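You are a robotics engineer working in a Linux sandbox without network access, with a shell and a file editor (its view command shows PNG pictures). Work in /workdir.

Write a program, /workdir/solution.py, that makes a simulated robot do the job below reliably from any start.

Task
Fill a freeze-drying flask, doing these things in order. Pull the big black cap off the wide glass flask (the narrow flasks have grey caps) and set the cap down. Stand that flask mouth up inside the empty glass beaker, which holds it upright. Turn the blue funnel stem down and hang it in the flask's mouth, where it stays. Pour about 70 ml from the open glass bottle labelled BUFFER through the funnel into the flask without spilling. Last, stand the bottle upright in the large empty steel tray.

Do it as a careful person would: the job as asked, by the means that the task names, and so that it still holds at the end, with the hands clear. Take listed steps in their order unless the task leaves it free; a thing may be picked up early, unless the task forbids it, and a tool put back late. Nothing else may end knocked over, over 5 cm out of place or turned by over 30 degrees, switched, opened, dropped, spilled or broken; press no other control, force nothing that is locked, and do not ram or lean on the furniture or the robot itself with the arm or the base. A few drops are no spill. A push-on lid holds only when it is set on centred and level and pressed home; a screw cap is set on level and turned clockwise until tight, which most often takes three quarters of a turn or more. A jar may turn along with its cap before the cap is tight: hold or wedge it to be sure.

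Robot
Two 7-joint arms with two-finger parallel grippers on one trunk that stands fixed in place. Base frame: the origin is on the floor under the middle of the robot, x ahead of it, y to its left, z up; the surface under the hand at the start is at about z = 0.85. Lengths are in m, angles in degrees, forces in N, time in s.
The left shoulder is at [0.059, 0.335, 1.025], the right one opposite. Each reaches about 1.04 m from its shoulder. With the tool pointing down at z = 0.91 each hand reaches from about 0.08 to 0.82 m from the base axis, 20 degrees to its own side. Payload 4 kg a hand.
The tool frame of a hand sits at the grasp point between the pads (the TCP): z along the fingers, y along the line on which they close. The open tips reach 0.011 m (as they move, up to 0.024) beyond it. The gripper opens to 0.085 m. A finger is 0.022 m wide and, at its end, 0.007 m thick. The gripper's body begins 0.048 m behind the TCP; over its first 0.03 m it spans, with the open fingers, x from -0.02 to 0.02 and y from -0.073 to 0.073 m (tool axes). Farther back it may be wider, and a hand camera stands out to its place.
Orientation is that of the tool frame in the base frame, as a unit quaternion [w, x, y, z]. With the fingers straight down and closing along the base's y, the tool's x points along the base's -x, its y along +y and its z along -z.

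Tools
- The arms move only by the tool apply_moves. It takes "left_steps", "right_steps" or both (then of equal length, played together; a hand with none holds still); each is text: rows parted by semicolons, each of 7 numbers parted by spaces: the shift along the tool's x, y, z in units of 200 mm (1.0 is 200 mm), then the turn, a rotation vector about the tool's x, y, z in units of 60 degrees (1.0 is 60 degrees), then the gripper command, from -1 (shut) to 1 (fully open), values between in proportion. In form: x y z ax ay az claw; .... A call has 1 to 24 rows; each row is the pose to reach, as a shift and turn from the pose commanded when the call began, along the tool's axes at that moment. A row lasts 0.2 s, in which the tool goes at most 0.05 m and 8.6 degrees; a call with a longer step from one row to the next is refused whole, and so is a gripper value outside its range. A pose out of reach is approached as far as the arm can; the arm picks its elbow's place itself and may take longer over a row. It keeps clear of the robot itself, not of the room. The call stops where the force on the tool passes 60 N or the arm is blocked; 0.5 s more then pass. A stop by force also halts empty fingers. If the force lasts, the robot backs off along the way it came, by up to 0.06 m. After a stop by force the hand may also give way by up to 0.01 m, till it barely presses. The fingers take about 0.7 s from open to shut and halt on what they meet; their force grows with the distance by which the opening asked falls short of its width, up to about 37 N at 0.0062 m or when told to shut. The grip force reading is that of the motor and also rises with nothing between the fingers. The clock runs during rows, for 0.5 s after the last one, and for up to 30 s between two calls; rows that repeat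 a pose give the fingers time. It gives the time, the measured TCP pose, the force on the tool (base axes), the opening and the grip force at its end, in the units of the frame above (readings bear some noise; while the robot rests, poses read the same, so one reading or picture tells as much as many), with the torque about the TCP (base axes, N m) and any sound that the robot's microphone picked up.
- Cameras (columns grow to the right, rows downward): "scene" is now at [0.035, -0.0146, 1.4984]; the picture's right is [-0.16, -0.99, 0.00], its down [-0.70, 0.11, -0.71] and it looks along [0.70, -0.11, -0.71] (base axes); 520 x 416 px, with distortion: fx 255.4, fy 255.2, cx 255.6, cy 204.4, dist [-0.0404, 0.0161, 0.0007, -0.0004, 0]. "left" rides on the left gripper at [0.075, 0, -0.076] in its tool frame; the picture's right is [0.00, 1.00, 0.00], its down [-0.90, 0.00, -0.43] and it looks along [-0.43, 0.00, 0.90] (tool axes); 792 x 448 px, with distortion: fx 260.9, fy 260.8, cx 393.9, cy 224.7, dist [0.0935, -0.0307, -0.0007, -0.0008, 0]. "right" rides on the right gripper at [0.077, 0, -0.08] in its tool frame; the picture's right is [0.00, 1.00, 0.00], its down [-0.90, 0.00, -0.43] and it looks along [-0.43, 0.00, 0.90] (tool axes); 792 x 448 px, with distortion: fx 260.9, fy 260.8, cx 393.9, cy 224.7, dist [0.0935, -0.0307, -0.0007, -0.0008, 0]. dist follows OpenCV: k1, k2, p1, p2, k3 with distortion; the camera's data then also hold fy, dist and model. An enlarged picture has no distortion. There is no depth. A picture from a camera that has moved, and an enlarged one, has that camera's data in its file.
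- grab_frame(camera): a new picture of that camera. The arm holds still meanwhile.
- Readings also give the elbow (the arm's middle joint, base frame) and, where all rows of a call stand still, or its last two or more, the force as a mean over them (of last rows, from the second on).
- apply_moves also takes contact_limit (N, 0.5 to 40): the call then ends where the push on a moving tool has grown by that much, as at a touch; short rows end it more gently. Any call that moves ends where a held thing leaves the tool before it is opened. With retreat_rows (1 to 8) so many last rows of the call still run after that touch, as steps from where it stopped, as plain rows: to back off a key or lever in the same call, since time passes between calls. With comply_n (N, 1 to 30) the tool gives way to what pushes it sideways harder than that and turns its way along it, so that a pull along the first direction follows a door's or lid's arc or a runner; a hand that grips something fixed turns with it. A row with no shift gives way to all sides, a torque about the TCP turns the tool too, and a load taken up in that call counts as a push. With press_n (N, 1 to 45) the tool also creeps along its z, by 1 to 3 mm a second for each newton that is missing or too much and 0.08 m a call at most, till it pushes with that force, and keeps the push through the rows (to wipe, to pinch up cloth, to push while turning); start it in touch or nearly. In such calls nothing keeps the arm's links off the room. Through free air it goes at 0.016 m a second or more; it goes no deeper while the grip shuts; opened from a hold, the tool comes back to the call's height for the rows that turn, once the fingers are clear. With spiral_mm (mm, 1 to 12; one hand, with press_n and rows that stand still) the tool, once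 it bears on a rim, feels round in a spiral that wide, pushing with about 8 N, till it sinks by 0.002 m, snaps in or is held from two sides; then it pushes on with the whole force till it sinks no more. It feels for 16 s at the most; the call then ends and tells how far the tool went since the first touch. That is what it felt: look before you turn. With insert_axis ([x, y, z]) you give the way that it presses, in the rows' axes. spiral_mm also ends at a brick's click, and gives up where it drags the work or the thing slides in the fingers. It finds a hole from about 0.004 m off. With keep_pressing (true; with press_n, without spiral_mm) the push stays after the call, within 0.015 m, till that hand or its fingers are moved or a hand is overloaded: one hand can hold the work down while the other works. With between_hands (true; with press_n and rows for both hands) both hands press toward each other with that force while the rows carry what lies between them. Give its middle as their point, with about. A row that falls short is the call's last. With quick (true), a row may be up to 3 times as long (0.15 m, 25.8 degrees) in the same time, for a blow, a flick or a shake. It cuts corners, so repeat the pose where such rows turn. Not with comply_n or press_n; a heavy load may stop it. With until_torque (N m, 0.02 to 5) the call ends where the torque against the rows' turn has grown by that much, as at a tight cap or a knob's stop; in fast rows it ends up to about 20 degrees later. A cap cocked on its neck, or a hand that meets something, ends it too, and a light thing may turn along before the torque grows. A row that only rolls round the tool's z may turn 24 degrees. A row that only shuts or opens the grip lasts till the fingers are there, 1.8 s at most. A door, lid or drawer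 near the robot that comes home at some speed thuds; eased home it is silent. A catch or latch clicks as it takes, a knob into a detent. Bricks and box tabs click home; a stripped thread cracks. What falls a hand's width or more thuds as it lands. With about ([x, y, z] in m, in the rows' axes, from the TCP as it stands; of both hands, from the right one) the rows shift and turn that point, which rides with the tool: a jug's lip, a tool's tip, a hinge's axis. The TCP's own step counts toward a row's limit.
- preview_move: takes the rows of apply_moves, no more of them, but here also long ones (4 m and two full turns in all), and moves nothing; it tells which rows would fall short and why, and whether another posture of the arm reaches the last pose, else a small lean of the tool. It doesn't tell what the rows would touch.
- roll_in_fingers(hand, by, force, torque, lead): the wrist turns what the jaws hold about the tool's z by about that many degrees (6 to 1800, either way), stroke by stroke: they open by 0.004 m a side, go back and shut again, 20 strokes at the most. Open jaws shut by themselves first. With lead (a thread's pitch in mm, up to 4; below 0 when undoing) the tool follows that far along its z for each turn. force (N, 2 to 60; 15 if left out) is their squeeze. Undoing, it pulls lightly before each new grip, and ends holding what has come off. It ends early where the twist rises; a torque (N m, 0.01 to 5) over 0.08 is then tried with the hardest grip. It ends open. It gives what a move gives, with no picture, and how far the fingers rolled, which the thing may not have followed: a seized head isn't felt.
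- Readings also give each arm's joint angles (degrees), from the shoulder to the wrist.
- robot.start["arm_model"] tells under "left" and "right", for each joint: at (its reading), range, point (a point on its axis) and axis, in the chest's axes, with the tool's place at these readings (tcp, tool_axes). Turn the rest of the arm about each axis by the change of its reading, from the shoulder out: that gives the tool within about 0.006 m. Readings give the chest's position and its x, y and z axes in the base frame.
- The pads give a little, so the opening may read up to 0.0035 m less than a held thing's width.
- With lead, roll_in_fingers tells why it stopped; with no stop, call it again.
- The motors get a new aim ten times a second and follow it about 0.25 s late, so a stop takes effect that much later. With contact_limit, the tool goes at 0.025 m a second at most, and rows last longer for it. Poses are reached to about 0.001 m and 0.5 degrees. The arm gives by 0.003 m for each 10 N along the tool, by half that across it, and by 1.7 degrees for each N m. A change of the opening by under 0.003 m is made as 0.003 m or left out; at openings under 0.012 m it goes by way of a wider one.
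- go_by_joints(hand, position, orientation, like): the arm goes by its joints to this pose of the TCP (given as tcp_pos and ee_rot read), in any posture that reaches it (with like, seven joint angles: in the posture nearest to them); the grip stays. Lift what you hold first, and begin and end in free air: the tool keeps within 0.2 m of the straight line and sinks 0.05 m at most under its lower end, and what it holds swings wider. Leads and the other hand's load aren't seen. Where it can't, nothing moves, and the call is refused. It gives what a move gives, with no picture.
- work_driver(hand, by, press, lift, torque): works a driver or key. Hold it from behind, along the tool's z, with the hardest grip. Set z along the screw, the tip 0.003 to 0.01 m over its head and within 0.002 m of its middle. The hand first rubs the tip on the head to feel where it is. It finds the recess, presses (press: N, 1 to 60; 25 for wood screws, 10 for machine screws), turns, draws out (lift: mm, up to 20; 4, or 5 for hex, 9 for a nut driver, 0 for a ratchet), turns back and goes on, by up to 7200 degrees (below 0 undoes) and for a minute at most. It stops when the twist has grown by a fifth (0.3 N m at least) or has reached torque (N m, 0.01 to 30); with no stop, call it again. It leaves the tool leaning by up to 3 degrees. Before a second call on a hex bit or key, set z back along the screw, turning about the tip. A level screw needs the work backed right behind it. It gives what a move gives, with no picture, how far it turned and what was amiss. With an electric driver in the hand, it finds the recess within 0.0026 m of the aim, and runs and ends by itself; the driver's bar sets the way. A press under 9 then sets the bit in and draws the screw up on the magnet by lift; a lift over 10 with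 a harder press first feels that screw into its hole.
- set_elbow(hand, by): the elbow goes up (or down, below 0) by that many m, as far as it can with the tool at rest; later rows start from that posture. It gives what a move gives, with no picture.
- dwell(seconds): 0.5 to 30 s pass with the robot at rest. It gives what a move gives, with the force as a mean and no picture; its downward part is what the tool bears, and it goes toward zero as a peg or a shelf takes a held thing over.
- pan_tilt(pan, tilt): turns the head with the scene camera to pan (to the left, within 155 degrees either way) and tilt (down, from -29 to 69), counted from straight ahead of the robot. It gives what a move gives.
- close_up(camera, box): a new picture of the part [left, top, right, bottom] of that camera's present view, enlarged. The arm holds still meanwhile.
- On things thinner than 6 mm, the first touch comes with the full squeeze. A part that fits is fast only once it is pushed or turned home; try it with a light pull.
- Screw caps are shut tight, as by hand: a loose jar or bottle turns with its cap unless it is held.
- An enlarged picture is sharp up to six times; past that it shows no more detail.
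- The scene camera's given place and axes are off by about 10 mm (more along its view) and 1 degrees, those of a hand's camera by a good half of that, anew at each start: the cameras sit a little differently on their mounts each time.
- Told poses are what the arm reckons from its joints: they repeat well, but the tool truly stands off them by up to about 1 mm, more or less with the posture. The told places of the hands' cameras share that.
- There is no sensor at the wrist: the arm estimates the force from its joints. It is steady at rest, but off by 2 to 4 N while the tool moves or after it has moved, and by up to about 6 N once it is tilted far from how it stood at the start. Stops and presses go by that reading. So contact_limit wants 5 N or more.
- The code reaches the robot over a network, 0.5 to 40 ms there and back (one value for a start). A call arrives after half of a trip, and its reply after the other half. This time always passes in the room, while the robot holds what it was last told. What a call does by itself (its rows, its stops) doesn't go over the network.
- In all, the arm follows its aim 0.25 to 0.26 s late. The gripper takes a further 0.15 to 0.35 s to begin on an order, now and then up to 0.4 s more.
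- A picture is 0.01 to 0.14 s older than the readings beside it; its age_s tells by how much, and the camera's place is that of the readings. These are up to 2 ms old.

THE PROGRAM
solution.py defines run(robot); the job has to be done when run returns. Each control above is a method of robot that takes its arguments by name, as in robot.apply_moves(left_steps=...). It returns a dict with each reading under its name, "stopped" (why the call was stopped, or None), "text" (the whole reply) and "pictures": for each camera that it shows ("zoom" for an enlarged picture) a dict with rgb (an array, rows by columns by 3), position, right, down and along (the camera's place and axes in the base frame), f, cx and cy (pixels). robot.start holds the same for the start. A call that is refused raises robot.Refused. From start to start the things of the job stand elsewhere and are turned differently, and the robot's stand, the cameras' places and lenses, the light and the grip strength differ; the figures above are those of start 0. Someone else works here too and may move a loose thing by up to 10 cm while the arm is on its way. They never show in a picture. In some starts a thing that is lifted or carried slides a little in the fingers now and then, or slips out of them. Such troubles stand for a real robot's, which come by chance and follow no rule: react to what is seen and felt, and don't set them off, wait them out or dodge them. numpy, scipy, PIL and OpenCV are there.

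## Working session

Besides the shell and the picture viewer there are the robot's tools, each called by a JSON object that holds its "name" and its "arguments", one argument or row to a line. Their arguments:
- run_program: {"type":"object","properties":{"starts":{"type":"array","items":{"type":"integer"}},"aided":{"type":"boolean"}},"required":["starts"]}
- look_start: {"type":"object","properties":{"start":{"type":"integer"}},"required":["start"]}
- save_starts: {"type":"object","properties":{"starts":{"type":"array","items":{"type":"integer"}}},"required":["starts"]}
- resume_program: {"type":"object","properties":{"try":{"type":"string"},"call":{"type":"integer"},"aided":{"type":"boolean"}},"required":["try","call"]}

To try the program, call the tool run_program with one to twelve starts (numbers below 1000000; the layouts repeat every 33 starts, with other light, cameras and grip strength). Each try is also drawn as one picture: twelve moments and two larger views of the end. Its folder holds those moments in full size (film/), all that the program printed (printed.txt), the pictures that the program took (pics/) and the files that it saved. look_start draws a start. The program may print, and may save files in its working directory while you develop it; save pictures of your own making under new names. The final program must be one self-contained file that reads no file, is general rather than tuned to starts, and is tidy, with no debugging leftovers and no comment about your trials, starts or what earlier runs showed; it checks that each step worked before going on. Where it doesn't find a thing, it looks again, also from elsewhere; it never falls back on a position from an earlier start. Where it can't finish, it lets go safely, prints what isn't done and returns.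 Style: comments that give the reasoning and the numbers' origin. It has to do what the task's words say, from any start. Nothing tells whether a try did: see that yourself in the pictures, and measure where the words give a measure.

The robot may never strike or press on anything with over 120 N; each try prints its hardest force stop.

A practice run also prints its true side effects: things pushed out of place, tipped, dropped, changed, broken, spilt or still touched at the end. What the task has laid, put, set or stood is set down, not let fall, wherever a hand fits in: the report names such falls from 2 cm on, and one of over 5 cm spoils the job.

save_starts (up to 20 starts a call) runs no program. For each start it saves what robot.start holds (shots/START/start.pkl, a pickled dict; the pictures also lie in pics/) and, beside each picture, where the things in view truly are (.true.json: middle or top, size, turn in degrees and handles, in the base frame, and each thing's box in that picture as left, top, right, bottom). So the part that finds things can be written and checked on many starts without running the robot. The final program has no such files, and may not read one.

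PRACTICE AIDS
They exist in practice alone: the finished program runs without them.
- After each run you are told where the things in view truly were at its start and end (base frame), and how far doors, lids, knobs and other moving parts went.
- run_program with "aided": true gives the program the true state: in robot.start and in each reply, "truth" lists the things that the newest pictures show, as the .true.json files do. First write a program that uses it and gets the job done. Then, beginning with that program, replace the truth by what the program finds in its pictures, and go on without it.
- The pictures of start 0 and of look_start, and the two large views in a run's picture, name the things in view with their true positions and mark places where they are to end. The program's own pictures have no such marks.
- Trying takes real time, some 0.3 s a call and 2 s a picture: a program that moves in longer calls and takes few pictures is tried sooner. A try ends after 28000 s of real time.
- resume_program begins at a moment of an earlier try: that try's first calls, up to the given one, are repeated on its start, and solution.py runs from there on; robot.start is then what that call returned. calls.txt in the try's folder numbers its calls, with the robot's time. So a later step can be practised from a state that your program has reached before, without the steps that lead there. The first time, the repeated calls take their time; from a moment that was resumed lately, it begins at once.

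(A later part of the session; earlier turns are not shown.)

```bash
cd /workdir; cat > ls_truth.py <<'E'
import json,pickle,glob
for s in range(33):
    th={}
    for c in ['scene','left','right']:
        for t in json.load(open(f'shots/{s}/pics/000_{c}.true.json'))['things']:
            if 'centre' in t: th.setdefault(t['name'],t)
    d=pickle.load(open(f'shots/{s}/start.pkl','rb'))
    print('==',s,d['left_tcp_pos'],d['right_tcp_pos'],d['head pan, tilt'])
    for n,t in th.items():
        if n in('wide glass flask','lab beaker','funnel','lab bottle','steel instrument tray','cap'): print('   ',n[:10],t['centre'],t.get('yaw'),t.get('tilt'), t.get('size') if s<1 or n=='wide glass flask' else '')
        else: print('   ',t)
E
python3 ls_truth.py
```

```text
== 0 [0.392, 0.2404, 1.1763] [0.4275, -0.1695, 1.1364] [-9.1, 44.8]
    wide glass [0.76, 0.07, 0.885] -116.0 87 [0.059, 0.059, 0.119]
    lab beaker [0.397, 0.073, 0.897] -139.0 0 [0.075, 0.071, 0.095]
    funnel [0.383, 0.218, 0.912] -85.0 0 [0.135, 0.115, 0.125]
    lab bottle [0.474, -0.416, 0.918] 4.0 0 [0.07, 0.07, 0.136]
    steel inst [0.374, -0.105, 0.861] 92.0 0 [0.207, 0.127, 0.022]
    cap [0.63, -0.37, 0.863] -90.0 0 [0.047, 0.047, 0.026]
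== 1 [0.332, 0.1764, 1.2034] [0.3605, -0.1079, 1.1843] [-1.3, 46.5]
    wide glass [0.76, 0.02, 0.885] -116.0 87 [0.059, 0.059, 0.119]
    lab beaker [0.423, 0.029, 0.897] 151.0 0 
    funnel [0.369, 0.285, 0.912] 54.0 0 
    lab bottle [0.551, -0.145, 0.918] -88.0 0 
    steel inst [0.494, -0.328, 0.861] -76.0 0 
== 2 [0.3565, 0.1201, 1.1707] [0.4282, -0.1676, 1.1362] [-10.1, 51.2]
    wide glass [0.71, 0.02, 0.885] -116.0 87 [0.059, 0.059, 0.119]
    lab beaker [0.431, -0.061, 0.897] -151.0 0 
    funnel [0.409, 0.165, 0.912] -171.0 0 
    lab bottle [0.463, -0.458, 0.918] -130.0 0 
    steel inst [0.411, -0.269, 0.861] 151.0 0 
    cap [0.58, -0.42, 0.863] -90.0 0 
    {'name': 'long-port rubber valve', 'centre': [0.663, 0.124, 0.869], 'size': [0.03, 0.089, 0.09], 'yaw': -170.0, 'tilt': 90, 'foot_top_z': [0.854, 0.884], 'box': [171, 170, 198, 188]}
    {'name': 'valve knob', 'centre': [0.684, 0.082, 0.869], 'handles': [[0.685, 0.078, 0.869]], 'moves': 'turns', 'axis': [0.15, -0.99, 0.0], 'pivot': [0.679, 0.091, 0.869], 'now': -0.0, 'shut_open': [0.0, 180.0], 'box': [195, 167, 202, 178]}
== 3 [0.3544, 0.1282, 1.2031] [0.358, -0.1163, 1.2116] [-8.9, 52.3]
    wide glass [0.76, 0.07, 0.885] -116.0 87 [0.059, 0.059, 0.119]
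    lab beaker [0.475, -0.058, 0.897] -77.0 0 
    funnel [0.429, 0.162, 0.912] 170.0 0 
    lab bottle [0.533, -0.246, 0.918] 91.0 0 
    steel inst [0.378, -0.264, 0.861] 64.0 0 
== 4 [0.3256, 0.188, 1.2061] [0.4343, -0.1493, 1.1362] [-0.8, 46.5]
    wide glass [0.76, 0.12, 0.885] -116.0 87 [0.059, 0.059, 0.119]
    lab beaker [0.472, 0.286, 0.897] 64.0 0 
    funnel [0.391, 0.156, 0.912] -176.0 0 
    lab bottle [0.528, -0.133, 0.918] -37.0 0 
    steel inst [0.436, -0.297, 0.861] 165.0 0 
    cap [0.63, -0.32, 0.863] -90.0 0 
== 5 [0.415, 0.1971, 1.136] [0.4277, -0.1706, 1.1363] [-2.1, 49.0]
    wide glass [0.76, 0.07, 0.885] -116.0 87 [0.059, 0.059, 0.119]
    lab beaker [0.387, 0.0, 0.897] -39.0 0 
    funnel [0.52, 0.252, 0.912] -67.0 0 
    lab bottle [0.711, -0.381, 0.918] -159.0 0 
    steel inst [0.381, -0.327, 0.861] 115.0 0 
    cap [0.63, -0.37, 0.863] -90.0 0 
    {'name': 'long-port rubber valve', 'centre': [0.713, 0.174, 0.869], 'size': [0.03, 0.089, 0.09], 'yaw': -170.0, 'tilt': 90, 'foot_top_z': [0.854, 0.884], 'box': [197, 172, 220, 188]}
    {'name': 'white tabbed stopper', 'centre': [0.718, 0.281, 0.865], 'size': [0.02, 0.02, 0.02], 'yaw': 115.0, 'tilt': 0, 'foot_top_z': [0.855, 0.875]}
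    {'name': 'valve knob', 'centre': [0.734, 0.132, 0.869], 'handles': [[0.735, 0.128, 0.869]], 'moves': 'turns', 'axis': [0.15, -0.99, 0.0], 'pivot': [0.729, 0.141, 0.869], 'now': -0.0, 'shut_open': [0.0, 180.0], 'box': [218, 170, 224, 179]}
    {'name': 'small zip bag', 'centre': [0.741, 0.299, 0.86], 'corners': [[0.793, 0.266, 0.864], [0.762, 0.362, 0.86], [0.693, 0.338, 0.858], [0.738, 0.227, 0.855]], 'top_z': 0.878, 'box': [167, 170, 198, 187]}
== 6 [0.3352, 0.1698, 1.2076] [0.3369, -0.1661, 1.1805] [-3.5, 52.9]
    wide glass [0.81, 0.07, 0.885] -116.0 87 [0.059, 0.059, 0.119]
    lab beaker [0.59, -0.207, 0.897] -95.0 0 
    funnel [0.476, 0.17, 0.912] 95.0 0 
    lab bottle [0.508, -0.395, 0.918] -111.0 0 
    steel inst [0.43, -0.195, 0.861] 61.0 0 
== 7 [0.4433, 0.1233, 1.1359] [0.3251, -0.1901, 1.2249] [-9.6, 49.6]
    wide glass [0.81, 0.07, 0.885] -116.0 87 [0.059, 0.059, 0.119]
    lab beaker [0.493, -0.057, 0.897] -174.0 0 
    funnel [0.528, 0.063, 0.912] 2.0 0 
    lab bottle [0.488, -0.427, 0.918] 98.0 0 
    steel inst [0.492, -0.233, 0.861] 14.0 0 
    {'name': 'long-port rubber valve', 'centre': [0.763, 0.174, 0.869], 'size': [0.03, 0.089, 0.09], 'yaw': -170.0, 'tilt': 90, 'foot_top_z': [0.854, 0.884], 'box': [172, 163, 196, 178]}
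    {'name': 'valve knob', 'centre': [0.784, 0.132, 0.869], 'handles': [[0.785, 0.128, 0.869]], 'moves': 'turns', 'axis': [0.15, -0.99, 0.0], 'pivot': [0.779, 0.141, 0.869], 'now': -0.0, 'shut_open': [0.0, 180.0]}
== 8 [0.4223, 0.182, 1.136] [0.364, -0.0939, 1.1927] [-5.8, 48.1]
    wide glass [0.76, 0.07, 0.885] -116.0 87 [0.059, 0.059, 0.119]
    lab beaker [0.391, -0.028, 0.897] 146.0 0 
    funnel [0.429, 0.298, 0.912] -128.0 0 
    lab bottle [0.517, -0.207, 0.918] 59.0 0 
    {'name': 'long-port rubber valve', 'centre': [0.713, 0.174, 0.869], 'size': [0.03, 0.089, 0.09], 'yaw': -170.0, 'tilt': 90, 'foot_top_z': [0.854, 0.884], 'box': [165, 174, 191, 192]}
    {'name': 'valve knob', 'centre': [0.734, 0.132, 0.869], 'handles': [[0.735, 0.129, 0.869]], 'moves': 'turns', 'axis': [0.15, -0.99, 0.0], 'pivot': [0.729, 0.141, 0.869], 'now': -0.0, 'shut_open': [0.0, 180.0], 'box': [189, 172, 196, 183]}
    {'name': 'white tabbed stopper', 'centre': [0.718, 0.281, 0.865], 'size': [0.02, 0.02, 0.02], 'yaw': 115.0, 'tilt': 0, 'foot_top_z': [0.855, 0.875]}
    {'name': 'small zip bag', 'centre': [0.741, 0.299, 0.86], 'corners': [[0.793, 0.266, 0.864], [0.762, 0.362, 0.86], [0.693, 0.338, 0.858], [0.738, 0.227, 0.855]], 'top_z': 0.878, 'box': [129, 172, 157, 191]}
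== 9 [0.3504, 0.136, 1.2095] [0.3321, -0.1772, 1.2077] [-8.0, 48.5]
    wide glass [0.76, 0.02, 0.885] -116.0 87 [0.059, 0.059, 0.119]
    lab beaker [0.377, 0.044, 0.897] -4.0 0 
    funnel [0.53, 0.164, 0.912] 139.0 0 
    lab bottle [0.526, -0.452, 0.918] 121.0 0 
    steel inst [0.39, -0.205, 0.861] 85.0 0 
== 10 [0.348, 0.1443, 1.1646] [0.4395, -0.1347, 1.1358] [3.2, 41.6]
    wide glass [0.81, 0.07, 0.885] -116.0 87 [0.059, 0.059, 0.119]
    lab beaker [0.441, 0.14, 0.897] -4.0 0 
    funnel [0.503, 0.337, 0.912] 21.0 0 
    lab bottle [0.625, -0.454, 0.918] -91.0 0 
    steel inst [0.477, -0.319, 0.861] -79.0 0 
    cap [0.68, -0.37, 0.863] -90.0 0 
== 11 [0.4031, 0.2216, 1.1669] [0.3655, -0.0899, 1.1362] [8.6, 51.5]
    wide glass [0.76, 0.07, 0.885] -116.0 87 [0.059, 0.059, 0.119]
    lab beaker [0.517, -0.078, 0.897] -28.0 0 
    funnel [0.553, 0.365, 0.912] 49.0 0 
    lab bottle [0.753, -0.324, 0.918] -147.0 0 
    steel inst [0.39, -0.23, 0.861] -90.0 0 
    {'name': 'long-port rubber valve', 'centre': [0.713, 0.174, 0.869], 'size': [0.03, 0.089, 0.09], 'yaw': -170.0, 'tilt': 90, 'foot_top_z': [0.854, 0.884], 'box': [225, 150, 249, 167]}
    {'name': 'white tabbed stopper', 'centre': [0.718, 0.281, 0.865], 'size': [0.02, 0.02, 0.02], 'yaw': 115.0, 'tilt': 0, 'foot_top_z': [0.855, 0.875]}
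== 12 [0.383, 0.2547, 1.1802] [0.3604, -0.107, 1.1773] [4.5, 46.2]
    wide glass [0.81, 0.07, 0.885] -116.0 87 [0.059, 0.059, 0.119]
    lab beaker [0.521, 0.097, 0.897] 7.0 0 
    funnel [0.454, 0.443, 0.912] -127.0 0 
    lab bottle [0.529, -0.392, 0.918] -160.0 0 
    steel inst [0.528, -0.195, 0.861] -66.0 0 
== 13 [0.3454, 0.1489, 1.1742] [0.3559, -0.1239, 1.1684] [15.3, 49.6]
    wide glass [0.76, 0.02, 0.885] -116.0 87 [0.059, 0.059, 0.119]
    lab beaker [0.438, 0.095, 0.897] -2.0 0 
    funnel [0.375, 0.268, 0.912] 149.0 0 
    lab bottle [0.531, -0.061, 0.918] 155.0 0 
    steel inst [0.367, -0.138, 0.861] 80.0 0 
== 14 [0.4068, 0.214, 1.162] [0.4445, -0.1186, 1.1367] [-1.2, 54.2]
    wide glass [0.76, 0.07, 0.885] -116.0 87 [0.059, 0.059, 0.119]
    lab beaker [0.397, 0.141, 0.897] -27.0 0 
    funnel [0.535, 0.319, 0.912] -107.0 0 
    lab bottle [0.59, -0.46, 0.918] 119.0 0 
    steel inst [0.372, -0.134, 0.861] -91.0 0 
    cap [0.63, -0.37, 0.863] -90.0 0 
    {'name': 'long-port rubber valve', 'centre': [0.713, 0.174, 0.869], 'size': [0.03, 0.089, 0.09], 'yaw': -170.0, 'tilt': 90, 'foot_top_z': [0.854, 0.884], 'box': [188, 149, 212, 166]}
    {'name': 'white tabbed stopper', 'centre': [0.718, 0.281, 0.865], 'size': [0.02, 0.02, 0.02], 'yaw': 115.0, 'tilt': 0, 'foot_top_z': [0.855, 0.875]}
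    {'name': 'valve knob', 'centre': [0.734, 0.132, 0.869], 'handles': [[0.735, 0.128, 0.869]], 'moves': 'turns', 'axis': [0.15, -0.99, 0.0], 'pivot': [0.729, 0.141, 0.869], 'now': -0.0, 'shut_open': [0.0, 180.0], 'box': [210, 147, 216, 157]}
== 15 [0.3824, 0.2548, 1.1359] [0.3536, -0.1296, 1.2018] [11.0, 53.5]
    wide glass [0.76, 0.12, 0.885] -116.0 87 [0.059, 0.059, 0.119]
    lab beaker [0.352, -0.065, 0.897] -56.0 0 
    funnel [0.479, 0.453, 0.912] 158.0 0 
    lab bottle [0.744, -0.265, 0.918] 97.0 0 
    steel inst [0.403, -0.326, 0.861] 0.0 0 
    {'name': 'long-port rubber valve', 'centre': [0.713, 0.224, 0.869], 'size': [0.03, 0.089, 0.09], 'yaw': -170.0, 'tilt': 90, 'foot_top_z': [0.854, 0.884], 'box': [227, 145, 247, 160]}
    {'name': 'white tabbed stopper', 'centre': [0.718, 0.331, 0.865], 'size': [0.02, 0.02, 0.02], 'yaw': 115.0, 'tilt': 0, 'foot_top_z': [0.855, 0.875]}
    {'name': 'valve knob', 'centre': [0.734, 0.182, 0.869], 'handles': [[0.735, 0.178, 0.869]], 'moves': 'turns', 'axis': [0.15, -0.99, 0.0], 'pivot': [0.729, 0.191, 0.869], 'now': -0.0, 'shut_open': [0.0, 180.0], 'box': [247, 144, 252, 153]}
== 16 [0.4274, 0.1691, 1.1359] [0.4429, -0.122, 1.1361] [0.2, 43.2]
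    wide glass [0.76, 0.02, 0.885] -116.0 87 [0.059, 0.059, 0.119]
    lab beaker [0.384, 0.096, 0.897] -170.0 0 
    funnel [0.481, 0.403, 0.912] 3.0 0 
    lab bottle [0.547, -0.338, 0.918] 86.0 0 
    steel inst [0.386, -0.37, 0.861] -96.0 0 
    {'name': 'long-port rubber valve', 'centre': [0.713, 0.124, 0.869], 'size': [0.03, 0.089, 0.09], 'yaw': -170.0, 'tilt': 90, 'foot_top_z': [0.854, 0.884], 'box': [213, 199, 235, 215]}
    {'name': 'white tabbed stopper', 'centre': [0.718, 0.231, 0.865], 'size': [0.02, 0.02, 0.02], 'yaw': 115.0, 'tilt': 0, 'foot_top_z': [0.855, 0.875]}
    {'name': 'valve knob', 'centre': [0.734, 0.082, 0.869], 'handles': [[0.735, 0.078, 0.869]], 'moves': 'turns', 'axis': [0.15, -0.99, 0.0], 'pivot': [0.729, 0.091, 0.869], 'now': -0.0, 'shut_open': [0.0, 180.0], 'box': [234, 198, 240, 208]}
    {'name': 'small zip bag', 'centre': [0.741, 0.249, 0.86], 'corners': [[0.793, 0.216, 0.864], [0.762, 0.312, 0.86], [0.693, 0.288, 0.858], [0.738, 0.177, 0.855]], 'top_z': 0.878, 'box': [181, 196, 213, 213]}
== 17 [0.4171, 0.1939, 1.1363] [0.428, -0.1682, 1.1361] [-2.3, 50.8]
    wide glass [0.76, 0.12, 0.885] -116.0 87 [0.059, 0.059, 0.119]
    lab beaker [0.458, 0.052, 0.897] -16.0 0 
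    funnel [0.544, 0.264, 0.912] -85.0 0 
    lab bottle [0.53, -0.401, 0.918] 18.0 0 
    steel inst [0.461, -0.256, 0.861] -9.0 0 
    cap [0.63, -0.32, 0.863] -90.0 0 
    {'name': 'long-port rubber valve', 'centre': [0.713, 0.224, 0.869], 'size': [0.03, 0.089, 0.09], 'yaw': -170.0, 'tilt': 90, 'foot_top_z': [0.854, 0.884], 'box': [185, 171, 204, 185]}
    {'name': 'valve knob', 'centre': [0.734, 0.182, 0.869], 'handles': [[0.735, 0.178, 0.869]], 'moves': 'turns', 'axis': [0.15, -0.99, 0.0], 'pivot': [0.729, 0.191, 0.869], 'now': -0.0, 'shut_open': [0.0, 180.0], 'box': [203, 169, 208, 177]}
    {'name': 'white tabbed stopper', 'centre': [0.718, 0.331, 0.865], 'size': [0.02, 0.02, 0.02], 'yaw': 115.0, 'tilt': 0, 'foot_top_z': [0.855, 0.875]}
== 18 [0.3402, 0.1606, 1.2117] [0.3552, -0.123, 1.2206] [0.3, 53.8]
    wide glass [0.76, 0.02, 0.885] -116.0 87 [0.059, 0.059, 0.119]
    lab beaker [0.417, -0.099, 0.897] -66.0 0 
    funnel [0.406, 0.364, 0.912] 38.0 0 
    lab bottle [0.446, -0.253, 0.918] -22.0 0 
== 19 [0.3912, 0.2401, 1.136] [0.3578, -0.1167, 1.1632] [6.2, 55.2]
    wide glass [0.76, 0.07, 0.885] -116.0 87 [0.059, 0.059, 0.119]
    lab beaker [0.435, 0.091, 0.897] 147.0 0 
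    funnel [0.519, 0.242, 0.912] -12.0 0 
    lab bottle [0.536, -0.183, 0.918] 16.0 0 
    steel inst [0.366, -0.102, 0.861] 109.0 0 
    {'name': 'long-port rubber valve', 'centre': [0.713, 0.174, 0.869], 'size': [0.03, 0.089, 0.09], 'yaw': -170.0, 'tilt': 90, 'foot_top_z': [0.854, 0.884], 'box': [216, 137, 241, 155]}
    {'name': 'white tabbed stopper', 'centre': [0.713, 0.302, 0.862], 'size': [0.02, 0.02, 0.02], 'yaw': -10.0, 'tilt': 159, 'foot_top_z': [0.849, 0.875], 'box': [193, 140, 199, 146]}
    {'name': 'valve knob', 'centre': [0.734, 0.132, 0.869], 'handles': [[0.735, 0.129, 0.869]], 'moves': 'turns', 'axis': [0.15, -0.99, 0.0], 'pivot': [0.729, 0.141, 0.869], 'now': -0.0, 'shut_open': [0.0, 180.0], 'box': [240, 135, 246, 145]}
    {'name': 'small zip bag', 'centre': [0.741, 0.299, 0.86], 'corners': [[0.793, 0.266, 0.864], [0.762, 0.362, 0.86], [0.693, 0.338, 0.858], [0.738, 0.227, 0.855]], 'top_z': 0.878, 'box': [186, 128, 216, 149]}
== 20 [0.4437, 0.1192, 1.1361] [0.3395, -0.1635, 1.1763] [-10.3, 48.1]
    wide glass [0.76, 0.02, 0.885] -116.0 87 [0.059, 0.059, 0.119]
    lab beaker [0.346, -0.057, 0.897] -135.0 0 
    funnel [0.462, 0.229, 0.912] 68.0 0 
    lab bottle [0.573, -0.331, 0.918] 133.0 0 
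    {'name': 'long-port rubber valve', 'centre': [0.713, 0.124, 0.869], 'size': [0.03, 0.089, 0.09], 'yaw': -170.0, 'tilt': 90, 'foot_top_z': [0.854, 0.884], 'box': [185, 182, 207, 196]}
    {'name': 'valve knob', 'centre': [0.734, 0.082, 0.869], 'handles': [[0.735, 0.078, 0.869]], 'moves': 'turns', 'axis': [0.15, -0.99, 0.0], 'pivot': [0.729, 0.091, 0.869], 'now': -0.0, 'shut_open': [0.0, 180.0], 'box': [204, 180, 210, 188]}
    {'name': 'white tabbed stopper', 'centre': [0.718, 0.231, 0.865], 'size': [0.02, 0.02, 0.02], 'yaw': 115.0, 'tilt': 0, 'foot_top_z': [0.855, 0.875]}
    {'name': 'small zip bag', 'centre': [0.741, 0.249, 0.86], 'corners': [[0.793, 0.216, 0.864], [0.762, 0.312, 0.86], [0.693, 0.288, 0.858], [0.738, 0.177, 0.855]], 'top_z': 0.878, 'box': [157, 179, 184, 199]}
== 21 [0.3513, 0.1366, 1.1783] [0.357, -0.1184, 1.1717] [-5.2, 54.8]
    wide glass [0.76, 0.07, 0.885] -116.0 87 [0.059, 0.059, 0.119]
    lab beaker [0.53, -0.227, 0.897] -48.0 0 
    funnel [0.523, 0.344, 0.912] -35.0 0 
    lab bottle [0.543, -0.41, 0.918] -96.0 0 
    steel inst [0.35, -0.431, 0.861] -89.0 0 
== 22 [0.3565, 0.121, 1.1892] [0.4088, -0.2106, 1.1364] [-0.9, 49.8]
    wide glass [0.76, 0.02, 0.885] -116.0 87 [0.059, 0.059, 0.119]
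    lab beaker [0.373, 0.017, 0.897] -127.0 0 
    funnel [0.416, 0.363, 0.912] 118.0 0 
    lab bottle [0.475, -0.477, 0.918] -146.0 0 
    steel inst [0.45, -0.236, 0.861] 81.0 0 
    cap [0.63, -0.42, 0.863] -90.0 0 
== 23 [0.3481, 0.1424, 1.1901] [0.4314, -0.1598, 1.1359] [7.9, 48.0]
    wide glass [0.81, 0.02, 0.885] -116.0 87 [0.059, 0.059, 0.119]
    lab beaker [0.428, -0.016, 0.897] 129.0 0 
    funnel [0.454, 0.396, 0.912] 134.0 0 
    lab bottle [0.814, -0.363, 0.918] 111.0 0 
    steel inst [0.434, -0.233, 0.861] 55.0 0 
    cap [0.68, -0.42, 0.863] -90.0 0 
== 24 [0.4386, 0.1378, 1.1363] [0.395, -0.2345, 1.1361] [-4.7, 53.3]
    wide glass [0.71, 0.02, 0.885] -116.0 87 [0.059, 0.059, 0.119]
    lab beaker [0.407, -0.001, 0.897] -14.0 0 
    funnel [0.315, 0.199, 0.912] -62.0 0 
    lab bottle [0.523, -0.342, 0.918] -101.0 0 
    steel inst [0.343, -0.417, 0.861] 62.0 0 
    {'name': 'long-port rubber valve', 'centre': [0.663, 0.124, 0.869], 'size': [0.03, 0.089, 0.09], 'yaw': -170.0, 'tilt': 90, 'foot_top_z': [0.854, 0.884], 'box': [201, 168, 222, 183]}
    {'name': 'valve knob', 'centre': [0.684, 0.082, 0.869], 'handles': [[0.685, 0.078, 0.869]], 'moves': 'turns', 'axis': [0.15, -0.99, 0.0], 'pivot': [0.679, 0.091, 0.869], 'now': -0.0, 'shut_open': [0.0, 180.0], 'box': [221, 166, 226, 175]}
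    {'name': 'white tabbed stopper', 'centre': [0.668, 0.231, 0.865], 'size': [0.02, 0.02, 0.02], 'yaw': 115.0, 'tilt': 0, 'foot_top_z': [0.855, 0.875]}
    cap [0.58, -0.42, 0.863] -90.0 0 
    {'name': 'small zip bag', 'centre': [0.691, 0.249, 0.86], 'corners': [[0.743, 0.216, 0.864], [0.712, 0.312, 0.86], [0.643, 0.288, 0.858], [0.688, 0.177, 0.855]], 'top_z': 0.878, 'box': [171, 163, 201, 182]}
== 25 [0.3985, 0.2307, 1.1357] [0.4334, -0.154, 1.136] [4.5, 48.0]
    wide glass [0.76, 0.07, 0.885] -116.0 87 [0.059, 0.059, 0.119]
    lab beaker [0.366, 0.102, 0.897] 62.0 0 
    funnel [0.39, 0.346, 0.912] -134.0 0 
    lab bottle [0.381, -0.055, 0.918] -109.0 0 
    steel inst [0.403, -0.297, 0.861] -44.0 0 
    cap [0.63, -0.37, 0.863] -90.0 0 
    {'name': 'long-port rubber valve', 'centre': [0.713, 0.174, 0.869], 'size': [0.03, 0.089, 0.09], 'yaw': -170.0, 'tilt': 90, 'foot_top_z': [0.854, 0.884], 'box': [211, 169, 235, 187]}
    {'name': 'white tabbed stopper', 'centre': [0.718, 0.281, 0.865], 'size': [0.02, 0.02, 0.02], 'yaw': 115.0, 'tilt': 0, 'foot_top_z': [0.855, 0.875]}
    {'name': 'valve knob', 'centre': [0.734, 0.132, 0.869], 'handles': [[0.735, 0.128, 0.869]], 'moves': 'turns', 'axis': [0.15, -0.99, 0.0], 'pivot': [0.729, 0.141, 0.869], 'now': -0.0, 'shut_open': [0.0, 180.0], 'box': [235, 167, 241, 178]}
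    {'name': 'small zip bag', 'centre': [0.741, 0.299, 0.86], 'corners': [[0.793, 0.266, 0.864], [0.762, 0.362, 0.86], [0.693, 0.338, 0.858], [0.738, 0.227, 0.855]], 'top_z': 0.878, 'box': [189, 160, 210, 180]}
== 26 [0.3361, 0.1685, 1.1812] [0.4408, -0.1335, 1.1362] [-0.6, 47.1]
    wide glass [0.81, 0.07, 0.885] -116.0 87 [0.059, 0.059, 0.119]
    lab beaker [0.432, 0.06, 0.897] -59.0 0 
    funnel [0.547, 0.278, 0.912] -156.0 0 
    lab bottle [0.571, -0.088, 0.918] -173.0 0 
    steel inst [0.511, -0.38, 0.861] 87.0 0 
    cap [0.68, -0.37, 0.863] -90.0 0 
== 27 [0.3316, 0.1772, 1.2248] [0.3573, -0.1183, 1.1967] [4.9, 50.3]
    wide glass [0.71, 0.12, 0.885] -116.0 87 [0.059, 0.059, 0.119]
    lab beaker [0.477, 0.096, 0.897] 132.0 0 
    funnel [0.34, 0.41, 0.912] -19.0 0 
    lab bottle [0.471, -0.372, 0.918] 42.0 0 
    steel inst [0.416, -0.119, 0.861] -44.0 0 
    cap [0.58, -0.32, 0.863] -90.0 0 
== 28 [0.3372, 0.1675, 1.1761] [0.3441, -0.152, 1.1622] [2.4, 47.9]
    wide glass [0.76, 0.07, 0.885] -116.0 87 [0.059, 0.059, 0.119]
    lab beaker [0.379, -0.037, 0.897] -50.0 0 
    funnel [0.391, 0.252, 0.912] -146.0 0 
    lab bottle [0.518, -0.272, 0.918] 145.0 0 
    steel inst [0.368, -0.317, 0.861] -80.0 0 
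== 29 [0.4035, 0.2204, 1.1656] [0.371, -0.0653, 1.1358] [5.0, 44.7]
    wide glass [0.76, 0.07, 0.885] -116.0 87 [0.059, 0.059, 0.119]
    lab beaker [0.427, 0.055, 0.897] -153.0 0 
    funnel [0.416, 0.406, 0.912] -70.0 0 
    lab bottle [0.524, -0.133, 0.918] -158.0 0 
    steel inst [0.462, -0.292, 0.861] -15.0 0 
    {'name': 'long-port rubber valve', 'centre': [0.713, 0.174, 0.869], 'size': [0.03, 0.089, 0.09], 'yaw': -170.0, 'tilt': 90, 'foot_top_z': [0.854, 0.884], 'box': [224, 193, 245, 208]}
    {'name': 'white tabbed stopper', 'centre': [0.718, 0.281, 0.865], 'size': [0.02, 0.02, 0.02], 'yaw': 115.0, 'tilt': 0, 'foot_top_z': [0.855, 0.875]}
== 30 [0.34, 0.1608, 1.1668] [0.3468, -0.1459, 1.1961] [-4.6, 43.2]
    wide glass [0.76, 0.02, 0.885] -116.0 87 [0.059, 0.059, 0.119]
    lab beaker [0.524, 0.146, 0.897] 33.0 0 
    funnel [0.357, 0.097, 0.912] 177.0 0 
    lab bottle [0.532, -0.437, 0.918] -54.0 0 
    steel inst [0.442, -0.26, 0.861] -14.0 0 
== 31 [0.3326, 0.1759, 1.1997] [0.3684, -0.0789, 1.1362] [4.3, 43.7]
    wide glass [0.76, 0.12, 0.885] -116.0 87 [0.059, 0.059, 0.119]
    lab beaker [0.431, 0.073, 0.897] 54.0 0 
    funnel [0.454, 0.288, 0.912] -149.0 0 
    lab bottle [0.585, -0.235, 0.918] 64.0 0 
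    steel inst [0.396, -0.121, 0.861] -66.0 0 
    cap [0.63, -0.32, 0.863] -90.0 0 
== 32 [0.4197, 0.1885, 1.1357] [0.4305, -0.1617, 1.1358] [9.9, 48.2]
    wide glass [0.71, 0.12, 0.885] -116.0 87 [0.059, 0.059, 0.119]
    lab beaker [0.403, 0.056, 0.897] -30.0 0 
    funnel [0.353, 0.202, 0.912] -151.0 0 
    lab bottle [0.524, -0.228, 0.918] -179.0 0 
    steel inst [0.366, -0.131, 0.861] -88.0 0 
    cap [0.58, -0.32, 0.863] -90.0 0 
    {'name': 'long-port rubber valve', 'centre': [0.663, 0.224, 0.869], 'size': [0.03, 0.089, 0.09], 'yaw': -170.0, 'tilt': 90, 'foot_top_z': [0.854, 0.884], 'box': [219, 178, 242, 194]}
    {'name': 'valve knob', 'centre': [0.684, 0.182, 0.869], 'handles': [[0.685, 0.178, 0.869]], 'moves': 'turns', 'axis': [0.15, -0.99, 0.0], 'pivot': [0.679, 0.191, 0.869], 'now': -0.0, 'shut_open': [0.0, 180.0], 'box': [241, 177, 247, 187]}
    {'name': 'white tabbed stopper', 'centre': [0.668, 0.331, 0.865], 'size': [0.02, 0.02, 0.02], 'yaw': 115.0, 'tilt': 0, 'foot_top_z': [0.855, 0.875]}
    {'name': 'small zip bag', 'centre': [0.691, 0.349, 0.86], 'corners': [[0.743, 0.316, 0.864], [0.712, 0.412, 0.86], [0.643, 0.388, 0.858], [0.688, 0.277, 0.855]], 'top_z': 0.878, 'box': [190, 168, 219, 188]}
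```

View /workdir/tmp/sheet0.png

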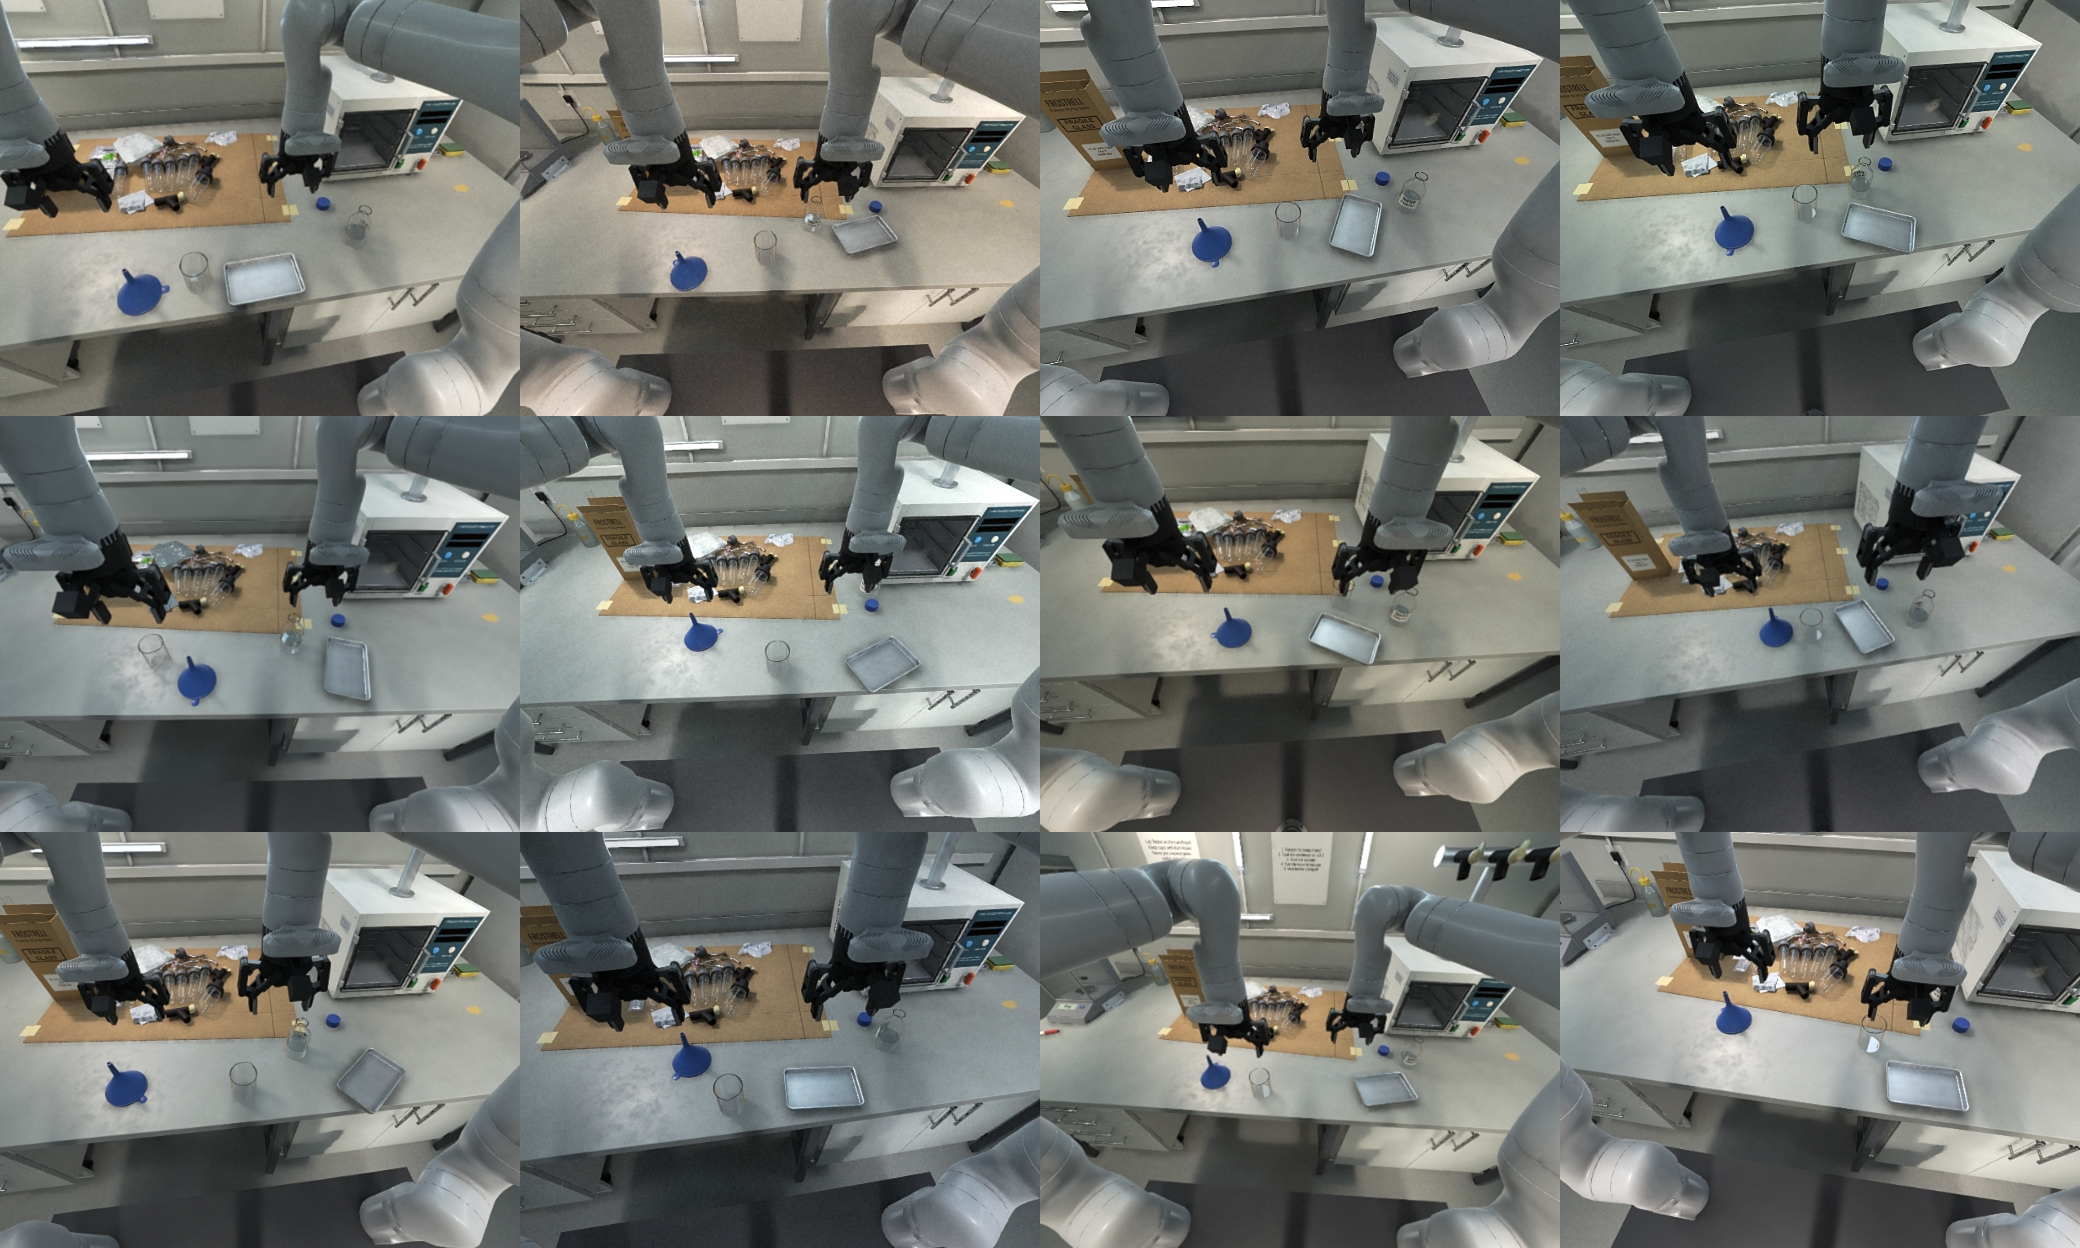

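```bash
cd /workdir; cat > lib0.py <<'E'
import math, numpy as np, cv2
from scipy.spatial.transform import Rotation as Rot
def unit(v):
    v=np.asarray(v,float); return v/np.linalg.norm(v)
def q2R(q): return Rot.from_quat([q[1],q[2],q[3],q[0]]).as_matrix()
def R2q(R):
    q=Rot.from_matrix(R).as_quat(); return [q[3],q[0],q[1],q[2]]
def rot(ax,deg): return Rot.from_rotvec(unit(ax)*math.radians(deg)).as_matrix()
def frame(z,y=None,x=None):
    z=unit(z)
    if y is not None:
        y=np.asarray(y,float); y=unit(y-z*(y@z)); x=np.cross(y,z)
    else:
        x=np.asarray(x,float); x=unit(x-z*(x@z)); y=np.cross(z,x)
    return np.column_stack([x,y,z])
DOWN=frame([0,0,-1],y=[0,1,0])
class Bot:
    def __init__(s,robot):
        s.r=robot; s.last=robot.start; s.cmd={}; s.g={}
        for h in('left','right'):
            s.cmd[h]=s.meas(h); s.g[h]=1.0
    def meas(s,h): return np.array(s.last[h+'_tcp_pos'],float),q2R(s.last[h+'_ee_rot'])
    def move(s,h,p=None,R=None,g=None,step=0.04,turn=8.0,hold=0,**kw):
        p0,R0=s.cmd[h]
        p=p0 if p is None else np.asarray(p,float); R=R0 if R is None else R
        if g is not None: s.g[h]=g
        rv=Rot.from_matrix(R0.T@R).as_rotvec()
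        n=max(1,math.ceil(np.linalg.norm(p-p0)/step),math.ceil(math.degrees(np.linalg.norm(rv))/turn))
        poses=[(p0+(p-p0)*k/n,R0@Rot.from_rotvec(rv*k/n).as_matrix()) for k in range(1,n+1)]+[(p,R)]*hold
        for i in range(0,len(poses),24):
            a,A=s.cmd[h]; rows=[]
            for q,Q in poses[i:i+24]:
                rows.append(' '.join('%.5f'%v for v in [*(A.T@(q-a)/0.2),*(np.degrees(Rot.from_matrix(A.T@Q).as_rotvec())/60),s.g[h]]))
            s.last=s.r.apply_moves(**{h+'_steps':'; '.join(rows)},**kw)
            s.cmd[h]=poses[i:i+24][-1]
            m=s.meas(h)
            if s.last['stopped'] or np.linalg.norm(m[0]-s.cmd[h][0])>0.01:
                print('STOP',s.last['text']); s.cmd[h]=m; return False
        return True
E
cat > exp1.py <<'E'
def run(robot):
    b=Bot(robot)
    # look at the flask from above
    b.move('right',[0.40,-0.40,1.2],DOWN)
    b.move('left',[0.70,0.08,1.05],DOWN)
    print(b.last['text'])
    robot.grab_frame(camera='left')
    r=robot.close_up(camera='left',box=[296,130,496,330]); print(r['text'], {k:v for k,v in r['pictures']['zoom'].items() if k!='rgb'})
    b.move('left',[0.76,0.07,1.0],rot([0,0,1],-26)@DOWN)
    robot.grab_frame(camera='left')
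    r=robot.close_up(camera='left',box=[246,60,546,360])
    b.move('left',[0.45,0.42,1.2],DOWN)
    robot.grab_frame(camera='scene')
    robot.close_up(camera='scene',box=[140,140,240,220])
    robot.close_up(camera='scene',box=[110,240,220,328])
    robot.close_up(camera='scene',box=[315,190,395,254])
    # low side looks
    b.move('right',[0.42,-0.10,1.0],frame([0,1,-0.3],x=[0,0,1]))
    print(b.last['text'])
    robot.grab_frame(camera='right')
    robot.close_up(camera='right',box=[246,60,546,360])
    b.move('right',[0.45,-0.20,1.1],DOWN)
    b.move('right',[0.47,-0.27,0.95],frame([0,-1,-0.3],x=[0,0,1]))
    print(b.last['text'])
    robot.grab_frame(camera='right')
    robot.close_up(camera='right',box=[246,30,546,330])
E
cat lib0.py exp1.py > solution.py
```

```text
(no output)
```

{"name": "run_program", "arguments": {
  "starts": [0],
  "aided": true
}}

```text
start 0: the program ran to its end; ended at 19 s after 19 calls; force stops 0; side effects: none; picture: runs/003_start0/film.png
truly, at the start (base frame, m): wide glass flask middle [0.76, 0.07, 0.885], turned -116.0 degrees; lab beaker middle [0.397, 0.073, 0.897], turned -139.0 degrees; funnel middle [0.383, 0.218, 0.912], turned -85.0 degrees; lab bottle middle [0.474, -0.416, 0.918], turned 4.0 degrees; steel instrument tray top [0.374, -0.105, 0.851], turned 92.0 degrees; steel instrument tray middle [0.374, -0.105, 0.861], turned 92.0 degrees; cap middle [0.63, -0.37, 0.863], turned -90.0 degrees
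truly, at the end (base frame, m): wide glass flask middle [0.76, 0.07, 0.885], turned -116.0 degrees; lab beaker middle [0.397, 0.073, 0.897], turned -139.0 degrees; funnel middle [0.383, 0.218, 0.912], turned -85.0 degrees; lab bottle middle [0.474, -0.416, 0.918], turned 4.0 degrees; steel instrument tray top [0.374, -0.105, 0.851], turned 92.0 degrees; steel instrument tray middle [0.374, -0.105, 0.861], turned 92.0 degrees; cap middle [0.63, -0.37, 0.863], turned -90.0 degrees; freeze dryer door middle [0.736, -0.552, 1.03], turned to 0.0 degrees (shut 0.0, open 115.0); front carton flap middle [0.847, 0.59, 1.168], turned to 104.0 degrees (shut 0.0, open 180.0); white tabbed stopper middle [0.706, 0.327, 0.863], turned 53.0 degrees; white tabbed stopper middle [0.713, 0.302, 0.862], turned -10.0 degrees; white tabbed stopper middle [0.726, 0.32, 0.863], turned -11.0 degrees; white tabbed stopper middle [0.734, 0.337, 0.863], turned 75.0 degrees
truly, parts that move: freeze dryer door turns from 0 (shut) to 115 (open) degrees: 0 at the start, 0 to 0 on the way, 0 at the end; valve knob turns from 0 (shut) to 180 (open) degrees: -0 at the start, -0 to -0 on the way, -0 at the end; front carton flap turns from 0 (shut) to 180 (open) degrees: 104 at the start, 104 to 104 on the way, 104 at the end
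 21.5, -62.2, 62.1, 19.7, 106.5, 175.5]
left_elbow: [0.1491, 0.4499, 1.4182]
right_tcp_pos: [0.4198, -0.0994, 0.9997]
right_ee_rot: [-0.424, 0.567, 0.568, 0.42]
right_force: [0.7, -0.4, 1.6]
right_ft_torque: [-0.25, 0.26, 0.26]
right_finger_gap: 0.0853
right_grasp_force: 0.0
right_joint angles: [-49.6, 52.6, -60.6, 119.8, -48.0, 41.4, 131.9]
right_elbow: [0.268, -0.5869, 1.2849]
right joints allow a turn about the tool's z of: [330.0, -160.0]
chest position: [0.0001, 0.0002, 1.0247]
chest axes: [[1.0, 0.0, 0.0], [0.0, 1.0, 0.0], [0.0, 0.0, 1.0]]
head pan, tilt: [-9.1, 44.8]
STOP time: 18.6
left_tcp_pos: [0.4486, 0.4199, 1.2001]
left_ee_rot: [0.0, 0.001, 1.0, -0.001]
left_force: [0.5, 1.0, 0.0]
left_ft_torque: [-0.13, 0.14, 0.0]
left_finger_gap: 0.0853
left_grasp_force: 0.0
left_joint angles: [-50.1, 21.5, -62.2, 62.1, 19.7, 106.4, 175.5]
left_elbow: [0.1491, 0.4499, 1.4182]
right_tcp_pos: [0.4604, -0.2404, 1.0117]
right_ee_rot: [-0.271, -0.369, 0.846, -0.274]
right_force: [-0.2, -0.9, -1.0]
right_ft_torque: [0.11, 0.03, -0.11]
right_finger_gap: 0.0853
right_grasp_force: 0.0
right_joint angles: [10.6, 47.3, -43.4, 70.5, 44.3, 117.5, 175.4]
right_elbow: [0.3618, -0.2809, 1.313]
right hand out of reach, approached as far as the arm can: row 9 (row 9: joint 6, 7 at its end (1 is at the shoulder); short by 0.01 m and 7.0 degrees)
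right joints allow a turn about the tool's z of: [360.0, 0.0]
chest position: [0.0001, 0.0002, 1.0247]
chest axes: [[1.0, 0.0, 0.0], [0.0, 1.0, 0.0], [0.0, 0.0, 1.0]]
head pan, tilt: [-9.1, 44.8]
time: 18.6
left_tcp_pos: [0.4486, 0.4199, 1.2001]
left_ee_rot: [0.0, 0.001, 1.0, -0.001]
left_force: [0.5, 1.0, 0.0]
left_ft_torque: [-0.13, 0.14, 0.0]
left_finger_gap: 0.0853
left_grasp_force: 0.0
left_joint angles: [-50.1, 21.5, -62.2, 62.1, 19.7, 106.4, 175.5]
left_elbow: [0.1491, 0.4499, 1.4182]
right_tcp_pos: [0.4604, -0.2404, 1.0117]
right_ee_rot: [-0.271, -0.369, 0.846, -0.274]
right_force: [-0.2, -0.9, -1.0]
right_ft_torque: [0.11, 0.03, -0.11]
right_finger_gap: 0.0853
right_grasp_force: 0.0
right_joint angles: [10.6, 47.3, -43.4, 70.5, 44.3, 117.5, 175.4]
right_elbow: [0.3618, -0.2809, 1.313]
right hand out of reach, approached as far as the arm can: row 9 (row 9: joint 6, 7 at its end (1 is at the shoulder); short by 0.01 m and 7.0 degrees)
right joints allow a turn about the tool's z of: [360.0, 0.0]
chest position: [0.0001, 0.0002, 1.0247]
chest axes: [[1.0, 0.0, 0.0], [0.0, 1.0, 0.0], [0.0, 0.0, 1.0]]
head pan, tilt: [-9.1, 44.8]
```

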